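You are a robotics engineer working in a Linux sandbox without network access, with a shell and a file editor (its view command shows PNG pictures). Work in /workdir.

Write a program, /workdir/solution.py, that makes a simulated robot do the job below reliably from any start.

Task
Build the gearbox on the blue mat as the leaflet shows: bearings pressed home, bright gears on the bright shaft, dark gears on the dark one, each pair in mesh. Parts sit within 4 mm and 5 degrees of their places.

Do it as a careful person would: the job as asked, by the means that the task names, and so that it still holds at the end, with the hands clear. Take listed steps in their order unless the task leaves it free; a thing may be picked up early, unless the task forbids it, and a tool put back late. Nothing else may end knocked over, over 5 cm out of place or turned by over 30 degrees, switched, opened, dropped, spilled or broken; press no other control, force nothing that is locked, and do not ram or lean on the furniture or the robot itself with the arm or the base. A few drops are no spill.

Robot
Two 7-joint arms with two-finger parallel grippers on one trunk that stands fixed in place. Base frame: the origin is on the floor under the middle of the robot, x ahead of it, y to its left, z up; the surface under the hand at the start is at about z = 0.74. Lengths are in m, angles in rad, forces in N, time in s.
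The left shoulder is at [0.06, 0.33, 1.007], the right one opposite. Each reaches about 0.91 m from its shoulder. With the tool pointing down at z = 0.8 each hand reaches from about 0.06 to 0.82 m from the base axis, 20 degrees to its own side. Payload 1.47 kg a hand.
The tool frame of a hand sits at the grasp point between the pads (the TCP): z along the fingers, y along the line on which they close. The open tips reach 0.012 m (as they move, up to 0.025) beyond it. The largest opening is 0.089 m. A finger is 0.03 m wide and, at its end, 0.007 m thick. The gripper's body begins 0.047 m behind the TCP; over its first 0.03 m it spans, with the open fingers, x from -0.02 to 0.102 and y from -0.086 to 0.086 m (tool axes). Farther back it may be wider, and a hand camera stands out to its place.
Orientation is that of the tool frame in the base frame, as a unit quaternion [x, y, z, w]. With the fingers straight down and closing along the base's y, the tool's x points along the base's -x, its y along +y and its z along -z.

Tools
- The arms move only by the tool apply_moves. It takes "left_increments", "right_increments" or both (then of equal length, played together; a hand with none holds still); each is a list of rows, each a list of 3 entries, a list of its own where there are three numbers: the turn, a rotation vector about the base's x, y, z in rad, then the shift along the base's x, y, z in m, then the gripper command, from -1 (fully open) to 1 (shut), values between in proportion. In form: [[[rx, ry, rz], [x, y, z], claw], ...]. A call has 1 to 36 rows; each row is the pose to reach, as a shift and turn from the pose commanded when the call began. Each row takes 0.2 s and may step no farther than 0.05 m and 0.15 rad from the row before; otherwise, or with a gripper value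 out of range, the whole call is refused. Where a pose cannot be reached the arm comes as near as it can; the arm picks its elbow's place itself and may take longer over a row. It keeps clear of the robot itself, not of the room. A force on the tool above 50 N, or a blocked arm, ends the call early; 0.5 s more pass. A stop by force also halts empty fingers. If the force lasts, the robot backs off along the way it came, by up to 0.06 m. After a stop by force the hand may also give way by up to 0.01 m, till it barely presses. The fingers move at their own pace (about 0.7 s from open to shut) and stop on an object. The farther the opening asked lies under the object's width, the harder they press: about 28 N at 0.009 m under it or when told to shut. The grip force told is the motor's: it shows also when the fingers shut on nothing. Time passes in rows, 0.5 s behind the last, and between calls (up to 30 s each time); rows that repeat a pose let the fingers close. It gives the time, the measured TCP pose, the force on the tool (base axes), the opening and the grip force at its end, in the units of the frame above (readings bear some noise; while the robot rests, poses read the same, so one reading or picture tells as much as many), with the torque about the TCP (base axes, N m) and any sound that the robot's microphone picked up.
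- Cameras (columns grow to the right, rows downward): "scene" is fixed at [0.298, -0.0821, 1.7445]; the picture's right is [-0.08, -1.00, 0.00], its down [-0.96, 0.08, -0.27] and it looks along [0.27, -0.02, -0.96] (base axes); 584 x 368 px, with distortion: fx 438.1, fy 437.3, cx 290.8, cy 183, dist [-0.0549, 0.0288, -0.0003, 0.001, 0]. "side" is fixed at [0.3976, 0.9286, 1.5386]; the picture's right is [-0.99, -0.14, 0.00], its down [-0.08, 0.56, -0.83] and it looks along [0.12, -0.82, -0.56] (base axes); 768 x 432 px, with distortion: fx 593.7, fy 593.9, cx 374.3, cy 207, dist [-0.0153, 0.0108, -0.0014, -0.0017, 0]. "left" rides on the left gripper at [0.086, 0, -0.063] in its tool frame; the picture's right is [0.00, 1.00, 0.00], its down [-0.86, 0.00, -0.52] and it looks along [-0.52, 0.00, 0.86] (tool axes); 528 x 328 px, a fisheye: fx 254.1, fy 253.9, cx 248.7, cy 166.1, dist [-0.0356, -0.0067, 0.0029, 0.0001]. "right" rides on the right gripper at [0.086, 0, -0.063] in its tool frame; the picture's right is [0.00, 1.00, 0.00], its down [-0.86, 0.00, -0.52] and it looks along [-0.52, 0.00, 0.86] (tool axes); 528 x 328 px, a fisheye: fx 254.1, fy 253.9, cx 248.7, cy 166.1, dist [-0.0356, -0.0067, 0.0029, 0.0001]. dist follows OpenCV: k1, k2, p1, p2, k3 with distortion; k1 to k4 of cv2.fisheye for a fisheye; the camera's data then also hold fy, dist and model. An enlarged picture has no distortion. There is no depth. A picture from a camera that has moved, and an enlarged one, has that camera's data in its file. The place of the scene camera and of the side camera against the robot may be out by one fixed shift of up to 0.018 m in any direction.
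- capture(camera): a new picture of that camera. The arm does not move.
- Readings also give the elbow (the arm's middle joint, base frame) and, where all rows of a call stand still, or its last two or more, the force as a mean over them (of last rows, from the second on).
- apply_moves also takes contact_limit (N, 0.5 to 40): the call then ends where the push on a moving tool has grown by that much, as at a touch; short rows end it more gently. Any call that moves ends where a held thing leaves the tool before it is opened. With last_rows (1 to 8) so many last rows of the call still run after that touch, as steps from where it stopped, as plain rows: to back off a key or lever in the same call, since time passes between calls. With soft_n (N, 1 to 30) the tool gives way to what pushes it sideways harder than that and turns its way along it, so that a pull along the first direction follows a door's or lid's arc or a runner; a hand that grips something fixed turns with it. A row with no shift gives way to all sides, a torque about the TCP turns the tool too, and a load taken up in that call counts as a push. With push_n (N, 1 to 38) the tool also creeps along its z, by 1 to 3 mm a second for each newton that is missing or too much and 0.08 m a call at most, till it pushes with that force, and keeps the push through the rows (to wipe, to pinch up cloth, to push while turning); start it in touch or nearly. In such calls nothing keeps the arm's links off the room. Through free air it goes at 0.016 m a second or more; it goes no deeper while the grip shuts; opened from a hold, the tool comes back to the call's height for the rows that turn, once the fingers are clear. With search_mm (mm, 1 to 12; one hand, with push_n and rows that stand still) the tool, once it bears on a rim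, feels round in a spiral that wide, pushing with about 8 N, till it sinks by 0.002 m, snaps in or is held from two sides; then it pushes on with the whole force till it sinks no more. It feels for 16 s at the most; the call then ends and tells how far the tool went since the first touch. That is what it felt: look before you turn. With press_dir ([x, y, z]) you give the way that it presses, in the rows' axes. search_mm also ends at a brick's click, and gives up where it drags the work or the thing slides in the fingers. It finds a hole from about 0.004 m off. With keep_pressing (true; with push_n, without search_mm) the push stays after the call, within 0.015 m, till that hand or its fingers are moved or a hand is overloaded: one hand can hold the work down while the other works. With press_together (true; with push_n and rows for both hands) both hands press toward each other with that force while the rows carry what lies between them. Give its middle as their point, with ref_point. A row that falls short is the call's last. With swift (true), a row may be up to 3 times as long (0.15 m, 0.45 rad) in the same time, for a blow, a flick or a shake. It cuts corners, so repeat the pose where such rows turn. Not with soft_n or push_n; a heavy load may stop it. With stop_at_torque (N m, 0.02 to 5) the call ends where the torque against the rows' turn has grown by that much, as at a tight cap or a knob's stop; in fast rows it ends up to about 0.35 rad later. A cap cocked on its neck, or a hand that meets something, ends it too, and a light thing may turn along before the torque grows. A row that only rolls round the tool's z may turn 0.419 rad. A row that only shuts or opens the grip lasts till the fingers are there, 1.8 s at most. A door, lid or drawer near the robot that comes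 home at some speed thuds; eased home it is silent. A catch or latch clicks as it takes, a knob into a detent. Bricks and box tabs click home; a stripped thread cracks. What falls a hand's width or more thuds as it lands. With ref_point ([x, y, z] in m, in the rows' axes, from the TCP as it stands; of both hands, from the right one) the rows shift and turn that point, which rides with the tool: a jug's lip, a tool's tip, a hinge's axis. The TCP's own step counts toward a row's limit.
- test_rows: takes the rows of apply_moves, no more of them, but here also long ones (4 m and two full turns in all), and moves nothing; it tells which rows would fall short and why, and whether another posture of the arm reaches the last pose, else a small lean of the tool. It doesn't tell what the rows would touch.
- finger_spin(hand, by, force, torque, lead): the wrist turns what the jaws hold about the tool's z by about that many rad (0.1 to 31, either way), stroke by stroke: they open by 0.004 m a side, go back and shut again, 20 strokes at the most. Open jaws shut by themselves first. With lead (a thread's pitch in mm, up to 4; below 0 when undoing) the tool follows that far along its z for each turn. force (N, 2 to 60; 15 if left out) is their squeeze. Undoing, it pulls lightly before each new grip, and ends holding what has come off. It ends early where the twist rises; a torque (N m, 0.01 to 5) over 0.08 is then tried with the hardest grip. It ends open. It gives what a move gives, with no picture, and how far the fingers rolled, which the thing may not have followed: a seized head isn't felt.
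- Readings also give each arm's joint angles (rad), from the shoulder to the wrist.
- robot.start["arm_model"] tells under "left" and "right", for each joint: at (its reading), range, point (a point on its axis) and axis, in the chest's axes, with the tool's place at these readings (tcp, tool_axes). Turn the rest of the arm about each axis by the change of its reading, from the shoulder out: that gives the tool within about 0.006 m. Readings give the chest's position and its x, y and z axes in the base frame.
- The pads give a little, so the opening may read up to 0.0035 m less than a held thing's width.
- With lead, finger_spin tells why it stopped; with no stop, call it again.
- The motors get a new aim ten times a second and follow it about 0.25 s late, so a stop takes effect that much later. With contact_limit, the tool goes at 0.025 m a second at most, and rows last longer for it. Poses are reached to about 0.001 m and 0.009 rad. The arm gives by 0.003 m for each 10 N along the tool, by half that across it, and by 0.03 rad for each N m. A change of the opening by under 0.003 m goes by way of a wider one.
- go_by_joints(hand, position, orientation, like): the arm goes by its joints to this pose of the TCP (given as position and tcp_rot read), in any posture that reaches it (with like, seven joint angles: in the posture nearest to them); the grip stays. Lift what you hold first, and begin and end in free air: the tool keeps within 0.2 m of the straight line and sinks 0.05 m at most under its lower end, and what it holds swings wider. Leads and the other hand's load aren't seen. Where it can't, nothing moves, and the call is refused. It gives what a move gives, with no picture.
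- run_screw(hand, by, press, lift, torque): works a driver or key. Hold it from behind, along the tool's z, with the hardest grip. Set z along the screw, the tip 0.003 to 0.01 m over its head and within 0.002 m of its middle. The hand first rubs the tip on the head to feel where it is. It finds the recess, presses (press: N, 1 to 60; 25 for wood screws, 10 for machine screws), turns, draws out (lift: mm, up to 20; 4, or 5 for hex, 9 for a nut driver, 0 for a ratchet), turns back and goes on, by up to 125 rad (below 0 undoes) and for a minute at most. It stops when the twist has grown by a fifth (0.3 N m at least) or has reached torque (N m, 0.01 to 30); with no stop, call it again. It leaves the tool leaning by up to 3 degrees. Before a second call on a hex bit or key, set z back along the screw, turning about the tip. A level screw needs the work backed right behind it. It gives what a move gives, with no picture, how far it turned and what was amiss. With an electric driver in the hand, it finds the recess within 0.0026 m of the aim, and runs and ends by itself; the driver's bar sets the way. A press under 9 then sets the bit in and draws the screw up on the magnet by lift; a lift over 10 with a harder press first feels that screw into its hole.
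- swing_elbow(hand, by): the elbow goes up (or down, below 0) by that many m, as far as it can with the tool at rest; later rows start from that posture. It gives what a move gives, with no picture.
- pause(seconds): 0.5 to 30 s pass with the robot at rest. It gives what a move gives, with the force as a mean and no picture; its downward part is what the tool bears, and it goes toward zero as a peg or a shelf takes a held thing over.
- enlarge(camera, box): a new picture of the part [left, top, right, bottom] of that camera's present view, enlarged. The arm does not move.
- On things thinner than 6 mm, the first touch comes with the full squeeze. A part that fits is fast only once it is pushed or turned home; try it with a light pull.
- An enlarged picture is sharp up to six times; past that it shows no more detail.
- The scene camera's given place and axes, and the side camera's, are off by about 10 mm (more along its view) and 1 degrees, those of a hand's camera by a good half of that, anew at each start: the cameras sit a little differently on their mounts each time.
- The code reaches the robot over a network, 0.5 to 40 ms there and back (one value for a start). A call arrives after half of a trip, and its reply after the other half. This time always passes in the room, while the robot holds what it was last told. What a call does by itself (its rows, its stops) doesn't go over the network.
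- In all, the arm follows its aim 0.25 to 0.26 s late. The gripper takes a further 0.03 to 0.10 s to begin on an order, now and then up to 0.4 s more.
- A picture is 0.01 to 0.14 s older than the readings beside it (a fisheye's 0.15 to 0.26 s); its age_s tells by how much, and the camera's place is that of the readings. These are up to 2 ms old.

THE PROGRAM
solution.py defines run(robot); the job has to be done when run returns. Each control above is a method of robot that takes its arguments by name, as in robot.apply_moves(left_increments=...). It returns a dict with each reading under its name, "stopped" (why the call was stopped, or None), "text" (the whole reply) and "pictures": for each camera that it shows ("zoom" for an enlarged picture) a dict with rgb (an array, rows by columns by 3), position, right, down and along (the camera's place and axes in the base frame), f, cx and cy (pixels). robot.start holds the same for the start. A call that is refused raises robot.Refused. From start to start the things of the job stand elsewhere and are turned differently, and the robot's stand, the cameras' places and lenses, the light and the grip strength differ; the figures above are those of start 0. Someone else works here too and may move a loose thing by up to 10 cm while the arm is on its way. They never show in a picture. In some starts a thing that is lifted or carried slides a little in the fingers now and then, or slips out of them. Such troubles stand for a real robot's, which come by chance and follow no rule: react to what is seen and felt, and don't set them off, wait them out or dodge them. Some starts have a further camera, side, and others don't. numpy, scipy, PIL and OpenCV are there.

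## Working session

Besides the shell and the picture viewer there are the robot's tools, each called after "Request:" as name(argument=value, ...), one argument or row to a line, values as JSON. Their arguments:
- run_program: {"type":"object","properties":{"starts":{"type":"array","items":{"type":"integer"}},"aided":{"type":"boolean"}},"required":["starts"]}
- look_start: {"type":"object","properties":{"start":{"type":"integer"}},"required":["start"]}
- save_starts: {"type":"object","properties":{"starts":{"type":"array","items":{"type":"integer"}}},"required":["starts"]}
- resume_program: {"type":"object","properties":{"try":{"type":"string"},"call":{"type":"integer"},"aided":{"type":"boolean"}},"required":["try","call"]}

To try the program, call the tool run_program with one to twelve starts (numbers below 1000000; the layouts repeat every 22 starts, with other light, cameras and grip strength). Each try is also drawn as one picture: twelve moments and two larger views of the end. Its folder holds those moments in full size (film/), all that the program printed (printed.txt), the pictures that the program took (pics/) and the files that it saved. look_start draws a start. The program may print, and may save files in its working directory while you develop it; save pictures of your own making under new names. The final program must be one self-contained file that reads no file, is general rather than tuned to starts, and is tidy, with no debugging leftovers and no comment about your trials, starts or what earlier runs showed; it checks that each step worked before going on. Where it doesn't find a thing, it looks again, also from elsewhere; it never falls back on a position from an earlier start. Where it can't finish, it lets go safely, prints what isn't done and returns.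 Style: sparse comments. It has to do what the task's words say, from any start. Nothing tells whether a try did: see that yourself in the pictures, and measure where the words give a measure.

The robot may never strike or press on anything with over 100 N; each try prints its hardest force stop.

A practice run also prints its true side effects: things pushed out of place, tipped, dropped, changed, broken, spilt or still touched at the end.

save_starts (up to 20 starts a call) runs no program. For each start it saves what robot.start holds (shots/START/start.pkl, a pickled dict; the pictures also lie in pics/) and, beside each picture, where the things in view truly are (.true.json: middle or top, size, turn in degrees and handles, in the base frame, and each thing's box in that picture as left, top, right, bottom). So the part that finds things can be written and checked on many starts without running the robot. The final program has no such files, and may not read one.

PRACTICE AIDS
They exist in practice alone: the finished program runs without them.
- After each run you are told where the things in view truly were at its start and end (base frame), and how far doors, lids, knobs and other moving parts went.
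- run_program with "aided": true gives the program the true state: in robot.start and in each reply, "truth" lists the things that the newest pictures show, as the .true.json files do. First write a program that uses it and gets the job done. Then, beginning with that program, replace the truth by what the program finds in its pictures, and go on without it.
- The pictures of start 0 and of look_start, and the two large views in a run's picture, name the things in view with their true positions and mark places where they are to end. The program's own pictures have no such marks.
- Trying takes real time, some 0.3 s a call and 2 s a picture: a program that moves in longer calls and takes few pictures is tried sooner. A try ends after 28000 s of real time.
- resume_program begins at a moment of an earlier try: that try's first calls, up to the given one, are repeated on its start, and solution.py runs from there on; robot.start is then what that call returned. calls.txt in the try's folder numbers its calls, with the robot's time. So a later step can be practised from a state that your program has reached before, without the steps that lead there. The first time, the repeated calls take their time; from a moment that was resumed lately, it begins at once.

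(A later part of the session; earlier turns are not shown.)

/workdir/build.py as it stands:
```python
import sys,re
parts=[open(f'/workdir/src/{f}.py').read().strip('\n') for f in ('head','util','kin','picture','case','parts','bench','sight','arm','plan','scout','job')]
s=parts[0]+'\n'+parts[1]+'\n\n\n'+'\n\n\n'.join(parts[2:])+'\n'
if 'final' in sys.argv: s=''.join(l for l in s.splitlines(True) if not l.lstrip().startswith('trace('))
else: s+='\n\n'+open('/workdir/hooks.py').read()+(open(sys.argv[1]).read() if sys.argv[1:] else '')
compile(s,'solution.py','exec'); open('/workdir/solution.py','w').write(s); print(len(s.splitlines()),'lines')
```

```bash
cd /workdir && cat src/scout.py src/parts.py
```

```text
PARKS = {"left": (np.array([0.3, 0.45, 1.05]), hand_rotation(1.0)), "right": (np.array([0.36, -0.27, 1.03]), hand_rotation(3.5))}
OVERVIEWS = ((0.5, -0.25, 6.0), (0.5, 0.05, 0.2), (0.4, -0.1, 0.3), (0.55, -0.1, 3.0), (0.5, -0.2, 1.6))


class Scout:
    """Finds the things on the bench with the hand cameras, and keeps track of them."""

    def __init__(self, robot):
        self.bench = Bench()
        self.right, self.left = Arm(robot, "right", self.bench), Arm(robot, "left", self.bench)
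        self.right.other, self.left.other = self.left, self.right
        self.wanted = list(KIT)
        self.recent = []  # pictures that the next search can start from
        self.lost, self.last_seen = set(), {}
        self.failures = []  # the part and the hand's rotation of each grip that failed
        self.examined = None

    def park(self, arm):
        if not arm.parked:
            arm.travel(*PARKS[arm.side])
            arm.parked = True

    def use(self, arm):
        self.park(arm.other)
        if not arm.calibrated:
            self.calibrate(arm)
        return arm

    def calibrate(self, arm):
        bench, pictures = self.bench, []
        arm.set_opening(0.0)
        for _ in range(8):
            picture = arm.view(bench.case.spot((15, -2), RIM + 3), 0.13, 0.28, [each.eye for each in pictures])
            pictures += [picture] if picture else []
            if len(pictures) >= (4 if arm is self.right else 3):
                case, fits = calibrate(pictures, bench.case)
                trace("calibrated", arm.side, case.pose * 1e3, fits, arm.camera.mount * 1e3)
                pictures = [each for each, count in zip(pictures, fits) if count >= 6]
                if len(pictures) == len(fits):
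                    arm.calibrated = True
                    if arm is self.right:
                        bench.set_case(case)
                        self.recent = pictures
                    return
        raise Trouble(f"the {arm.side} camera could not be matched to the case")

    def survey(self):
        bench, arm, pictures, best = self.bench, self.right, [], (0, None)
        self.park(self.left)
        arm.set_opening(0.0)
        for x, y, yaw in OVERVIEWS:
            arm.travel(np.array([x, y, 1.12]), hand_rotation(yaw, 0.1))
            pictures.append(arm.picture())
            if best[0] < 0.35:
                best = max(best, locate(pictures[-1:], rim_outline(), np.array([0.62, -0.1, TABLE]), 0.4, 0.002, around(90)), key=lambda fit: fit[0])
            if len(pictures) > 1 and best[0] > 0.35:
                break
        if best[0] < 0.25:
            raise Trouble("the case was not found")
        bench.set_case(best[1])
        self.calibrate(arm)
        bench.mat = settle(pictures, mat_outline(), bench.mat, (6, 4, 2))
        bench.leaflet = settle(pictures, leaflet_outline(), bench.leaflet, (8, 5, 3, 2))
        score, rack = locate(pictures, rack_outline(), bench.mat.pose, 0.4, 0.002, around(90))
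        bench.rack = settle(pictures, rack_outline(), rack, (2, 1.5))
        picture = arm.view(bench.rack.spot((0, 0), 28), 0.14, 0.36)
        if picture:
            bench.rack = settle([picture], rack_outline(), bench.rack, (6, 3, 2))
            self.recent.append(picture)
        trace("bench", best[0], score, (bench.mat.pose - bench.case.pose) * 1e3, (bench.leaflet.pose - bench.case.pose) * 1e3, bench.rack.pose * 1e3)
        for picture in self.recent:
            self.observe(picture)
        self.search(self.wanted, most_views=30)
        self.lost.clear()
        bench.surveyed = True

    def failed_at(self, part):
        return [rotation for other, rotation in self.failures if other.kind == part.kind and norm(other.centre - part.centre) < 0.008]

    def usable(self, kind):
        return [part for part in self.bench.loose if part.kind == kind and part.sure and len(self.failed_at(part)) < 4]

    def missing(self, kinds):
        return [kind for kind in dict.fromkeys(kinds) if len(self.usable(kind)) < kinds.count(kind)]

    def lose(self, part):
        self.bench.loose = [other for other in self.bench.loose if other is not part]
        self.lost.add(part.kind)
        self.last_seen[part.kind] = part.centre

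    def observe(self, picture):
        before = [part for part in self.bench.loose if part.sure]
        recheck(self.bench, picture)
        discover(self.bench, picture, list(dict.fromkeys(self.wanted)))
        for part in before:
            if part not in self.bench.loose:
                self.lose(part)
        trace("loose", self.bench)

    def look(self, target, radius, distance, unlike=(), without=None):
        """A picture of target from whichever hand gets there, or None."""
        arms = (self.right, self.left) if self.right.kinematics.in_reach(target, hand_rotation(around(16), 0.6)).any() else (self.left, self.right)
        for arm, farther in itertools.product(arms, (0, 0.07)):
            if arm.kinematics.in_reach(target + (distance - 0.1) * UP, hand_rotation(around(16), 0.5)).any():
                try:
                    if picture := self.use(arm).view(target, radius, distance + farther, unlike, without):
                        return picture
                except Trouble as trouble:
                    print(f"While looking: {trouble}.")
        return None

    def look_at(self, part):
        unlike = [] if part.sure else [eye for _, eye in part.sights]
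        return self.look(part.at(part.kind.height * (0.6 if part.kind.long else 1) + 1), 0.095, 0.23 + 0.0004 * part.kind.height, unlike, part)

    def examine(self, part):
        """The part's pose in space by close pictures from several sides; None if they don't bear it out."""
        pictures = []
        for _ in range(3):
            picture = self.look(part.centre, 0.045 + 0.0004 * part.kind.height, 0.22, [each.eye for each in pictures], part)
            pictures += [picture] if picture else []
        fits = [sighted(self.bench, part, pictures, ways_on_table(part), part, 0.003), placed_in_space(self.bench, part, pictures, part)]
        self.examined = max(filter(None, fits), key=lambda fit: fit.score + 0.03 * (fit.axis[2] == 1), default=None)
        trace("examined", part, "->", *fits)
        return self.examined

    def outdone(self, part):
        """Whether something that is known better takes up its room."""
        return any(clashes(part, other) and other.score > part.score for other in self.bench.loose if other.sure)

    def take_in(self, part):
        if not self.outdone(part):
            self.bench.loose = [other for other in self.bench.loose if not clashes(part, other)] + [part]

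    def search(self, kinds, focus=None, most_views=20):
        """Looks over the table, first round focus, till all of these kinds are found, standing or fallen."""
        bench, coverage = self.bench, Coverage(self.bench, focus)
        doubted, combed, suspects, rejected = [], [], [], []
        for picture in self.recent:
            coverage.add(picture)
        self.recent = []
        for view in range(most_views):
            lacking = self.missing(kinds)
            if not lacking:
                return True
            wide = focus is None and coverage.open_share > 0.08
            doubts = [part for part in bench.loose if part.kind in lacking and not part.sure and doubted.count(part) < 2]
            trace("search", view, coverage.open_share, [kind.name for kind in lacking], len(doubts))
            if focus is not None and view < 2:
                picture = self.look(at_height(focus, TABLE + 0.02), 0.16, 0.31, [each.eye for each in coverage.pictures[-1:]])
            elif doubts and (focus is not None or coverage.open_share < 0.2 or len(doubts) >= len(lacking)):
                doubted.append(max(doubts, key=lambda part: part.score))
                picture = self.look_at(doubted[-1])
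            elif not wide and (suspect := self.next_suspect(lacking, coverage, combed, suspects)):
                found = self.examine(suspect)
                if found and found.score > 0.33:
                    self.take_in(found)
                elif found:
                    rejected.append(found)
                continue
            else:
                target = coverage.next_target(self.right.position, 3.5 if wide else 2)
                unlike = [each.eye for each in coverage.pictures if norm(each.middle() - target) < 0.1]
                picture = self.look(target, 0.2 if wide else 0.14, 0.37 if wide else 0.3, unlike)
            if picture:
                self.observe(picture)
                coverage.add(picture)
        for part in sorted(rejected, key=lambda each: -each.score):
            if part.kind in self.missing(kinds) and part.score > 0.2 and not self.failed_at(part):
                self.take_in(part)
        return not self.missing(kinds)

    def next_suspect(self, kinds, coverage, combed, suspects):
        """The likeliest fallen part in the pictures that has not been examined; suspects holds [part, examined]."""
        bench = self.bench
        bench.loose = [part for part in bench.loose if part.sure]

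        def best():
            fresh = [entry for entry in suspects if entry[0].kind in kinds and not any(done and clashes(entry[0], other) for other, done in suspects)]
            return max(fresh, key=lambda entry: entry[0].score, default=None)

        for picture in reversed(coverage.pictures):
            if picture not in combed and (best() is None or best()[0].score < 0.35):
                combed.append(picture)
                pictures = [picture] + [each for each in reversed(coverage.pictures) if each is not picture]
                fits = [placed_in_space(bench, guess, pictures) for kind in kinds for guess in fallen_guesses(bench, picture, kind)]
                suspects += [[fit, False] for fit in fits if fit and coverage.covers(fit.centre) and not self.outdone(fit)]
                trace("combed", *sorted(filter(None, fits), key=lambda fit: -fit.score)[:3])
        entry = best()
        if entry is None or entry[0].score < (0.26 if coverage.open_share > 0.1 else 0.17):
            return None
        entry[1] = True
        return entry[0]

    def find_lost(self):
        """Finds again what has gone from its spot, so that the hands keep clear of it."""
        for kind in [kind for kind in dict.fromkeys(self.wanted) if kind in self.lost]:
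            self.search([kind] * self.wanted.count(kind), self.last_seen[kind], 12)
        self.lost.clear()

    def fresh_part(self, kind, near):
        """A part of that kind, just looked at."""
        for _ in range(6):
            if not self.usable(kind) and not self.search([kind], self.last_seen.get(kind)):
                raise Trouble("it was not found")
            part = min(self.usable(kind), key=lambda each: norm(each.foot - near) - each.score / 2 + len(self.failed_at(each)) - each.upright)
            if part is self.examined:
                return part
            if part.axis[2] == 1 and (picture := self.look_at(part)):
                self.observe(picture)
                self.recent = [picture]
            if part not in self.bench.loose:
                continue
            if part.axis[2] == 1 and not self.failed_at(part) and (kind.slender or part.sights[-1][0] > 0.5):
                return part
            found = self.examine(part)
            if found and found.score > 0.2:
                self.bench.loose[self.bench.loose.index(part)] = found
                return found
            self.lose(part)
        raise Trouble("it did not stay where it was seen")
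@dataclass(frozen=True)
class Kind:
    """A turned part, in mm."""
    name: str
    stack: tuple  # (radius, top) of its cylinders from the foot up
    marks: tuple  # (radius, height) of its round edges, the one to look for first
    colour: str
    paint: tuple  # (radius, height) of circles of that colour; a third one lies just outside it
    holds: tuple  # (radius, height of the finger tips) of the ways to hold it, the best first
    teeth: int = 0
    details: tuple = ()  # more edges, seen only from close by

    @property
    def height(self):
        return self.stack[-1][1]

    @property
    def radius(self):
        return max(self.stack)[0]

    @property
    def slender(self):
        return self.height > 1.9 * self.radius

    @property
    def long(self):
        """The others are alike at both ends."""
        return self.height > 40

    @property
    def lying_tilt(self):
        return math.pi / 2 + (2.5 / (self.height - 23) if (9, 23) in self.stack else 0)

    def cylinders(self):
        return [(radius, low, top) for (radius, top), low in zip(self.stack, [0] + [top for _, top in self.stack])]

    def ride(self, tilt):
        """The height of its centre when it touches a table at that tilt."""
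        return max(radius * math.sin(tilt) + (self.height / 2 - end) * math.cos(tilt) for radius, *ends in self.cylinders() for end in ends) * MM


def band(inner, outer, level):
    return (0.7 * inner + 0.3 * outer, level), (0.3 * inner + 0.7 * outer, level), (outer + 1.4, level)


def gear(name, teeth, colour, hub, ring):
    tip = 0.9 * teeth + 1.8
    return Kind(name, ((hub, 2), (tip, 10), (hub, 12)), ((ring, 10.1), (hub, 10.1), (6.8, 11.5)), colour,
                band(hub, ring, 10.1), ((tip - 0.2, 2.5), (tip - 0.2, 4), (tip - 0.2, 5.5)), teeth)


def shaft(name, stub, length, colour):
    return Kind(name, ((6, stub), (9, 23), (6.5, length)), ((4.6, length), (6.5, length - 2.3), (9, 23), (9, stub), (5.2, 0.5)), colour,
                ((2.5, length),), ((6.5, length - 24), (6.5, length - 14)))


BEARING = Kind("bearing", ((14, 10),), ((11.75, 9.3), (8.1, 9.6), (13.8, 9.7), (6.1, 9.4)), "seal", band(8.2, 11.75, 9.3), ((14, 4.5), (14, 5.5)))
COLLAR = Kind("collar", ((11, 9),), ((11, 8.3), (6.6, 8.3)), "gold", band(6.6, 11, 9), ((11, 2.5), (11, 4.5)), details=((10.35, 9), (7.3, 9)))
DOWEL = Kind("dowel", ((5, 20),), ((5, 19.15), (3.15, 19.15), (5, 0.6)), "steel", ((4.1, 19.7),), ((5, 11), (5, 14)),
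             details=((4.3, 20), (3.85, 20)))
DRUM = Kind("shift drum", ((6, 16), (16, 70), (7, 84)), ((16, 69.3), (6.2, 84), (16, 16.7), (5.6, 0.3)), "steel", ((3, 84), (13.5, 70)),
            ((16, 51), (16, 60), (7, 73)), details=((15.3, 70), (7, 83.2)))
BRIGHT_SHAFT, DARK_SHAFT = shaft("bright shaft", 20, 102, "steel"), shaft("dark shaft", 20, 92, "dark")
SPINDLE = shaft("spindle", 16, 62, "gold")
PINION = replace(gear("kick pinion", 22, "gold", 9.9, 15.4), paint=band(6.6, 9.4, 12))
BRIGHT_GEARS = (replace(gear("bright red gear", 13, "seal", 9, 9), marks=((8.85, 12), (7.35, 12), (6.6, 11.3)), paint=band(7.35, 8.85, 12)),
                gear("bright yellow gear", 17, "gold", 9.3, 12.8), gear("bright green gear", 20, "green", 9.3, 14.75),
                gear("bright blue gear", 23, "blue", 10.4, 15.8))
DARK_GEARS = (gear("dark red gear", 31, "red", 14.4, 20), gear("dark yellow gear", 27, "gold", 12.4, 18),
              gear("dark green gear", 24, "green", 10.9, 16.45), gear("dark blue gear", 21, "blue", 9.3, 14.9))
SIGHT_STEP = math.radians(5)
KIT = [BEARING, COLLAR, DOWEL] * 2 + [DRUM, BRIGHT_SHAFT, DARK_SHAFT, SPINDLE, PINION, *BRIGHT_GEARS, *DARK_GEARS]


def slab_gap(*beyond):
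    """Distance to a solid, from how far a point lies beyond each of its square-set faces."""
    return np.sqrt(sum(np.maximum(v, 0) ** 2 for v in beyond)) + np.minimum(functools.reduce(np.maximum, beyond), 0)


@dataclass(eq=False)
class Part:
    kind: Kind
    foot: np.ndarray
    axis: np.ndarray
    sights: tuple = ()

    @property
    def score(self):
        return np.mean([score for score, _ in self.sights])

    @property
    def sure(self):
        enough = 1 if not self.kind.slender and self.score > 0.45 else 2
        return not self.upright or (len(self.sights) >= enough and self.score > 0.33)

    @property
    def upright(self):
        return self.axis[2] > 0.8

    @property
    def centre(self):
        return self.at(self.kind.height / 2)

    def at(self, height):
        return self.foot + height * MM * self.axis

    def moved(self, shift, turn=(0, 0, 0)):
        axis = turn_of(turn) @ self.axis
        return replace(self, foot=self.centre + shift - axis * self.kind.height / 2 * MM, axis=axis)

    def carried(self, position, rotation):
        return Part(self.kind, position + rotation @ self.foot, rotation @ self.axis)

    def relative(self, position, rotation):
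        return Part(self.kind, (self.foot - position) @ rotation, self.axis @ rotation)

    def differs(self, other):
        return norm(self.centre - other.centre) > 0.0015 or norm(self.axis - other.axis) > (0.02 if self.kind.long else 0.04)

    def gap(self, points):
        offset = (points - self.foot) / MM
        along = offset @ self.axis
        out = np.sqrt(np.maximum((offset ** 2).sum(-1) - along ** 2, 0))
        gaps = [slab_gap(out - radius, abs(along - (low + top) / 2) - (top - low) / 2) for radius, low, top in self.kind.cylinders()]
        return np.min(gaps, 0) * MM

    def ring(self, radius, height, count=32):
        axes, (points, tangents) = frame_of(self.axis).T, circle(height * UP, radius, count)
        return self.foot + points @ axes * MM, tangents @ axes

    def balls(self):
        if not self.kind.slender:
            rim = self.ring(self.kind.radius - 5, self.kind.height / 2, 12)[0]
            return np.column_stack([rim, np.full(12, self.kind.height / 2 * MM)])
        return np.array([(*self.at(height), radius * MM) for radius, low, top in self.kind.cylinders()
                         for height in np.arange(low + min(radius, (top - low) / 2), top, radius)])

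    def flipped(self):
        return replace(self, foot=self.at(self.kind.height), axis=-self.axis)

    def skin(self):
        return np.concatenate([self.ring(radius, height, 16)[0] for radius, low, top in self.kind.cylinders()
                               for height in np.linspace(low, top, 2 + int(top - low) // 8)])

    def outline(self, eye, close=False):
        """Its edges' points, tangents and sides as in edge_pattern; also for a batch of poses."""
        points, tangents, sides = edge_pattern(self.kind, close)
        across = unit(np.cross(self.axis, eye - self.centre + 1e-6))
        axes = np.stack(np.broadcast_arrays(np.cross(across, self.axis), across, self.axis), -2)
        points = self.foot[..., None, :] + points @ axes * MM
        angles = np.arccos(np.clip((unit(eye - points) * self.axis[..., None, :]).sum(-1), -1, 1))
        return points, tangents @ axes, sides[np.round(angles / SIGHT_STEP).astype(int), np.arange(sides.shape[1])]


@functools.lru_cache(maxsize=None)
def edge_pattern(kind, close):
    """A kind's edges, x toward the eye; and at each angle of sight the side (0 to 3) of its image that each bounds, -1 if hidden."""
    marks = [(*mark, 0) for mark in kind.marks] + [(*mark, 0 if close else 0.77) for mark in kind.details]
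    marks += [(radius, kind.height - height, 0.77) for radius, height, _ in marks if not kind.long]
    pieces = [(*circle(height * UP, radius), np.full(32, least)) for radius, height, least in marks]
    for (radius, low, top), side in itertools.product(kind.cylinders(), (-1, 1)):
        count = int(top - low) // (2 if kind.long else 1)
        least = np.resize([0.1, 0.6, 0.35, 0.85] if kind.slender else [0.77], count)
        pieces.append((*segment([0, side * radius, low], [0, side * radius, top], count), least))
    points, tangents, least = joined(pieces)
    sides, solid, offsets = [], Part(kind, np.zeros(3), UP), points - kind.height / 2 * UP
    for angle in np.arange(0, math.pi + SIGHT_STEP / 2, SIGHT_STEP):
        sight, upward = np.array([math.sin(angle), 0, math.cos(angle)]), np.array([-math.cos(angle), 0, math.sin(angle)])
        shown = solid.gap((points[:, None] + np.arange(2, 90, 3)[:, None] * sight) * MM).min(1) > -0.0004
        shown &= (math.sin(min(angle, math.pi / 2)) >= least) & ((abs(tangents @ sight) < 0.78) | (tangents[:, 2] > 0.5))
        sides.append(np.where(shown, np.where(abs(tangents @ upward) > abs(tangents[:, 1]), offsets[:, 1] > 0, 2 + (offsets @ upward > 0)), -1))
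    return points, tangents, np.array(sides)
```

```bash
cd /workdir && python build.py && cat src/bench.py && cat hooks.py
```

```text
2222 lines
MAT_HALF, MAT_FROM_CASE = (260, 375), (106, -5.5)
LEAFLET_HALF, LEAFLET_TOP, LEAFLET_FROM_CASE = 210, (148, 257), (173, 1.5)
RACK_HALF, RACK_STEPS = 95, ((-40, 0, 10), (0, 43, 25))
RACK_HOLES = [(21.5, y, 25, 6.5) for y in (-70.5, -20.5, 24.5, 70)] + [(-22.5, y, 10, 5.7) for y in (-0.5, 48.5)]
NEIGHBOURS = ((-205, 20, 403, 22), (-205, 20, 425, 55), (-260, 260, 590, 130), (50, 260, 470, 280))  # left of the mat: x, x, y, top
RAY_STOPS = np.concatenate([np.arange(2, 130, 4), np.arange(130, 260, 15)]) * MM


def sight_lines(points, eye):
    way = (eye - points)[..., None, :]
    return points[..., None, :] + way * np.minimum(RAY_STOPS / norm(way), 1)[..., None]


def mat_outline():
    return polygon([(a * MAT_HALF[0], b * MAT_HALF[1], 0) for a, b in ((-1, -1), (-1, 1), (1, 1), (1, -1))], 10)


def leaflet_outline():
    back, top = LEAFLET_TOP
    return polygon([(0, -LEAFLET_HALF, 3), (0, LEAFLET_HALF, 3), (back, LEAFLET_HALF, top), (back, -LEAFLET_HALF, top)], 6)


def rack_outline():
    steps = [polygon([(near, -RACK_HALF, top), (near, RACK_HALF, top), (far, RACK_HALF, top), (far, -RACK_HALF, top)], 4)
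             for near, far, top in RACK_STEPS]
    return joined(steps + [circle(np.array(hole[:3]), hole[3], 16) for hole in RACK_HOLES])


class Bench:
    """What stands on the table, as far as it is known."""

    def __init__(self):
        self.shape = CaseShape()
        self.case = self.mat = self.leaflet = self.rack = None
        self.loose, self.fitted = [], []
        self.surveyed = False
        self.lifts = [0.0]  # how much higher the case has looked from close by

    def set_case(self, case):
        self.case = case
        self.mat, self.leaflet = (Frame([*case.spot(place), case.pose[3]]) for place in (MAT_FROM_CASE, LEAFLET_FROM_CASE))

    def room_gap(self, points, board=500):
        x, y, z = self.mat.local(points)
        gaps = [z, MAT_HALF[0] + 13 - x, y + MAT_HALF[1] + 13]
        gaps += [slab_gap(np.maximum(near - x, x - far), edge - y, z - top) for near, far, edge, top in NEIGHBOURS]
        x, y, z = self.leaflet.local(points)
        back, top = LEAFLET_TOP
        face = (z * back - (x + 3) * top) / math.hypot(back, top)
        return np.min([*gaps, slab_gap(np.max([face, -face - board, z - top - 5], 0), abs(y) - LEAFLET_HALF - 2)], 0) * MM

    def fixture_gap(self, points):
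        x, y, z = self.case.local(points)
        gaps = slab_gap(self.shape.at(x, y), np.maximum(z[..., None] - self.shape.tops, self.shape.bottoms - z[..., None])).min(-1)
        if self.rack:
            x, y, z = self.rack.local(points)
            for near, far, top in RACK_STEPS:
                gaps = np.minimum(gaps, slab_gap(np.maximum(near - x, x - far), abs(y) - RACK_HALF, z - top))
        return gaps * MM

    def solid_gap(self, points, without=None, board=10):
        """Distance from each point to the nearest known thing, exact up to 0.06; board is the leaflet's thickness."""
        gaps = np.minimum(self.room_gap(points, board), 0.12)
        low = points[..., 2] < TABLE + 0.2
        near = points[low]
        if len(near):
            least, (first, last) = self.fixture_gap(near), (near.min(0), near.max(0))
            for part in self.loose + self.fitted:
                if part is not without and norm(part.centre - np.clip(part.centre, first, last)) < 0.12:
                    close = abs(near - part.centre).max(1) < 0.12
                    least[close] = np.minimum(least[close], part.gap(near[close]))
            gaps[low] = np.minimum(gaps[low], least)
        return gaps

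    def gap(self, points, without=None):
        """As solid_gap, but keeping out from behind the leaflet, and high over what has not been looked at."""
        x, y, z = np.moveaxis(points, -1, 0)
        if self.case is None:
            return np.min([z - TABLE - 0.12, y + 0.47, np.maximum(0.73 - x, z - TABLE - 0.28)], 0)
        return np.minimum(self.solid_gap(points, without, 500), 0.12 if self.surveyed else z - TABLE - 0.11)

    def hidden(self, points, eye, without=None):
        return (self.solid_gap(sight_lines(points, eye), without) < -0.0004).any(-1)

    def support(self, points):
        """Height (mm) of the level that a loose part would stand on at each place; nan where none could."""
        x, y, _ = self.case.local(points)
        inside = self.shape.at(x, y) < -2
        height = np.where(inside[..., :3].any(-1), np.nan, inside[..., 3] * UNDERSIDE)
        if self.rack:
            x, y, _ = self.rack.local(points)
            for near, _, top in RACK_STEPS:
                height[(near + 3 < x) & (x < RACK_STEPS[1][1] - 3) & (abs(y) < RACK_HALF - 3)] = top
        height[self.room_gap(points * [1, 1, 0] + (TABLE + 0.008) * UP) < 0] = np.nan
        return height

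    def rack_places(self, kind):
        return [Part(kind, self.rack.spot((x, y), top - 20), UP) for x, y, top, _ in RACK_HOLES if top > 20 and self.rack]

    def in_case(self, points):
        return self.shape.at(*self.case.local(points)[:2])[..., 1] <= 0

    def skyline(self, point):
        """The top of what stands in the case, for a point in it; else of the table."""
        if not self.in_case(point):
            return self.case.pose[2]
        return max([self.case.spot((0, 0), RIM)[2]] + [part.at(part.kind.height)[2] for part in self.fitted])

    def free_spot(self, radius, near):
        """Where there is room in front of the case, on the side of near."""
        middle = self.case.spot((-115, np.clip(self.case.local(near)[1], -120, 130)))
        cells = square_grid(middle, 0.16, 0.01).reshape(-1, 3)
        cells = cells[(self.mat.local(cells)[0] > -MAT_HALF[0] - 50) & (self.support(cells) == 0)]
        room = np.min([self.fixture_gap(cells + 0.008 * UP)] + [part.gap(cells + 0.008 * UP) for part in self.loose], 0)
        return cells[(np.minimum(room - radius, 0.04) - 0.12 * norm(cells - middle)).argmax()]

    def rests(self, part):
        """Ways to put a part down for a better hold, each with its cost. Let go at a tilt, it settles by itself."""
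        kind = part.kind
        rests = [(1.5 * kind.long, Part(kind, self.free_spot(kind.radius * MM, part.centre), UP))]
        spot = self.free_spot(max(kind.radius, kind.height / 2) * MM, part.centre)
        tilts = [(0.15, 3 if kind.long else 0.6), (0.6, 7), (1.1, 6), (kind.lying_tilt, 2)] if kind.slender else [(0.35, 1), (0.7, 1.5), (1.0, 2)]
        for (tilt, cost), way in itertools.product(tilts, heading(around(12))):
            axis = math.sin(tilt) * way + math.cos(tilt) * UP
            rest = Part(kind, spot + kind.ride(tilt) * UP - axis * kind.height / 2 * MM, axis)
            rests.append((cost + (tilt > 1.5) * norm(way - heading(-2.6)), rest))
        return rests
import builtins, pickle, traceback
_log=open('log.txt','w'); _t0=time.time(); _S={'t':0,'n':0,'pics':0}
np.set_printoptions(precision=2,suppress=True,linewidth=250)
def _short(g): return g.kind.name.replace('bright','b').replace('dark','d').replace(' gear','').replace(' ','')+('' if g.upright else '~')
def _fmt(a):
    if isinstance(a,Part): return f"{_short(a)}@{(a.centre*1e3).round(1)}"+('' if a.axis[2]>0.999 else f"ax{a.axis}")+(f" s{a.score:.2f}x{len(a.sights)}" if a.sights else '')
    if isinstance(a,Bench): return ' '.join(f"{_short(g)}({g.centre[0]*1e3:.0f},{g.centre[1]*1e3:.0f}){g.score:.2f}{'' if g.sure else '?'}" for g in a.loose)
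    if isinstance(a,Stroke): return f"[c{a.cost:.1f} yaw{math.atan2(-a.rotation[1,0],-a.rotation[0,0])%6.283:.2f} p{math.asin(-a.rotation[2,0]):.2f} o{a.opening*1e3:.0f} d{a.drop*1e3:.1f}]"
    if isinstance(a,Plan): return f"{a.arm.side} c{a.cost:.1f} {_fmt(a.pick)} {_fmt(a.place)} held{(a.pick.held.foot*1e3).round()} p{pitch_of(a.pick.held):.2f} out{(a.way_out[:2]*1e3).round()} to {(a.place.target.foot*1e3).round()} t{math.acos(a.place.target.axis[2]):.2f}"
    if isinstance(a,(float,np.floating)): return f"{a:.2f}"
    return str(a).replace('\n',' | ')
def trace(*a): builtins.print(f"{_S['t']:.0f}s #{_S['n']} p{_S['pics']}",*map(_fmt,a),file=_log,flush=True)
def print(*a): trace('PRINT',*a); builtins.print(*a)
class _Robot:
    def __init__(s,r): s._r=r; s.start=r.start; s.Refused=r.Refused
    def __getattr__(s,name):
        f=getattr(s._r,name)
        def g(**k):
            r=f(**k); _S['n']+=1; _S['t']=r.get('time',_S['t'])
            if name in('capture','enlarge'): _S['pics']+=1
            _S['truth']=r.get('truth')
            h=[l for l in r.get('text','').splitlines() if l.startswith('heard')]
            if h or (r.get('stopped') and 'contact_limit' not in k): trace('  >',name,(r.get('stopped') or '')[:110],h)
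            return r
        return g
_pic=Arm.picture
def _picture(s,*a,**k):
    p=_pic(s,*a,**k); b=s.bench
    pickle.dump(dict(jpg=cv2.imencode('.png',p.rgb)[1],position=p.place,right=p.axes[0],down=p.axes[1],along=p.axes[2],f=p.focus[0],fy=p.focus[1],cx=p.centre[0]+.5,cy=p.centre[1]+.5,model='fisheye' if p.fisheye is not None else None,dist=p.fisheye,
      opening=p.opening,arm=s.side,mount=s.camera.mount,grey=s.camera.grey,frames=[f and f.pose for f in(b.case,b.mat,b.leaflet,b.rack)],loose=[(g.kind.name,g.foot,g.axis,g.sights) for g in b.loose],fitted=[(g.kind.name,g.foot,g.axis,()) for g in b.fitted],held=s.held and (s.held.kind.name,s.held.foot,s.held.axis,()),n=_S['n'],truth=_S.get('truth')),_pk); _pk.flush()
    T=_S.get('truth'); T=T.get('things',T) if isinstance(T,dict) else T
    if T and s.held:
        try:
            c=s.load().centre; t=min(T,key=lambda t:norm(t['centre']-c))
            if 0.002<norm(t['centre']-c)<0.03: trace('  truth',t['name'],(t['centre']-c)@s.rotation*1e3,'tilt',t.get('tilt'))
        except Exception as e: trace('truth?',repr(e),str(T)[:300])
    return p
Arm.picture=_picture; _pk=open('pics.pkl','wb')
_run=run
def run(robot):
    try: _run(_Robot(robot))
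    except Exception: trace('EXC',traceback.format_exc()); builtins.print(traceback.format_exc()[-600:])
    trace('END real',time.time()-_t0,'cpu',time.process_time(),'MB',__import__('resource').getrusage(0).ru_maxrss//1000)
def restore(robot,name,p,cls=None):
    """dev: a Job in the state of picture p of an earlier run"""
    f=open(f'/workdir/runs/{name}/pics.pkl','rb'); E=[pickle.load(f) for _ in range(p)]; e=E[-1]; K={k.name:k for k in KIT}
    st=pickle.load(open(f'/workdir/shots/{int(name.split("start")[1])%22}/start.pkl','rb'))
    r=_Robot(robot); r.start=dict(robot.start); r.start.setdefault('arm_model',st['arm_model'])
    for k in('chest position','chest axes'): r.start.setdefault(k,st[k])
    r.start['pictures']={s:robot.capture(camera=s)['pictures'][s] for s in('left','right')}
    job=(cls or Job)(r); b=job.bench; mk=lambda t:Part(K[t[0]],t[1],t[2],t[3])
    b.case,b.mat,b.leaflet,b.rack=[Frame(x) for x in e['frames']]; b.loose=[mk(t) for t in e['loose']]; b.fitted=[mk(t) for t in e['fitted']]; b.surveyed=True
    for arm in(job.right,job.left):
        own=[x for x in E if x['arm']==arm.side]
        if own: arm.camera.mount,arm.camera.grey,arm.calibrated=own[-1]['mount'],own[-1]['grey'],True
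        arm.opening=min(float(arm.read('grip_width')),FULL_OPENING)
    arm=getattr(job,e['arm'])
    if e['held']:
        arm.held=mk(e['held']); arm.width=2*arm.held.kind.holds[0][0]*MM; arm.opening=max(arm.width-0.01,0)
        arm.held_look=job.load_look(arm,arm.held)[0]
    job.todo=job.todo[len(b.fitted):]; job.wanted=[s.kind for s in job.todo]; job.left.parked=True
    return job
```

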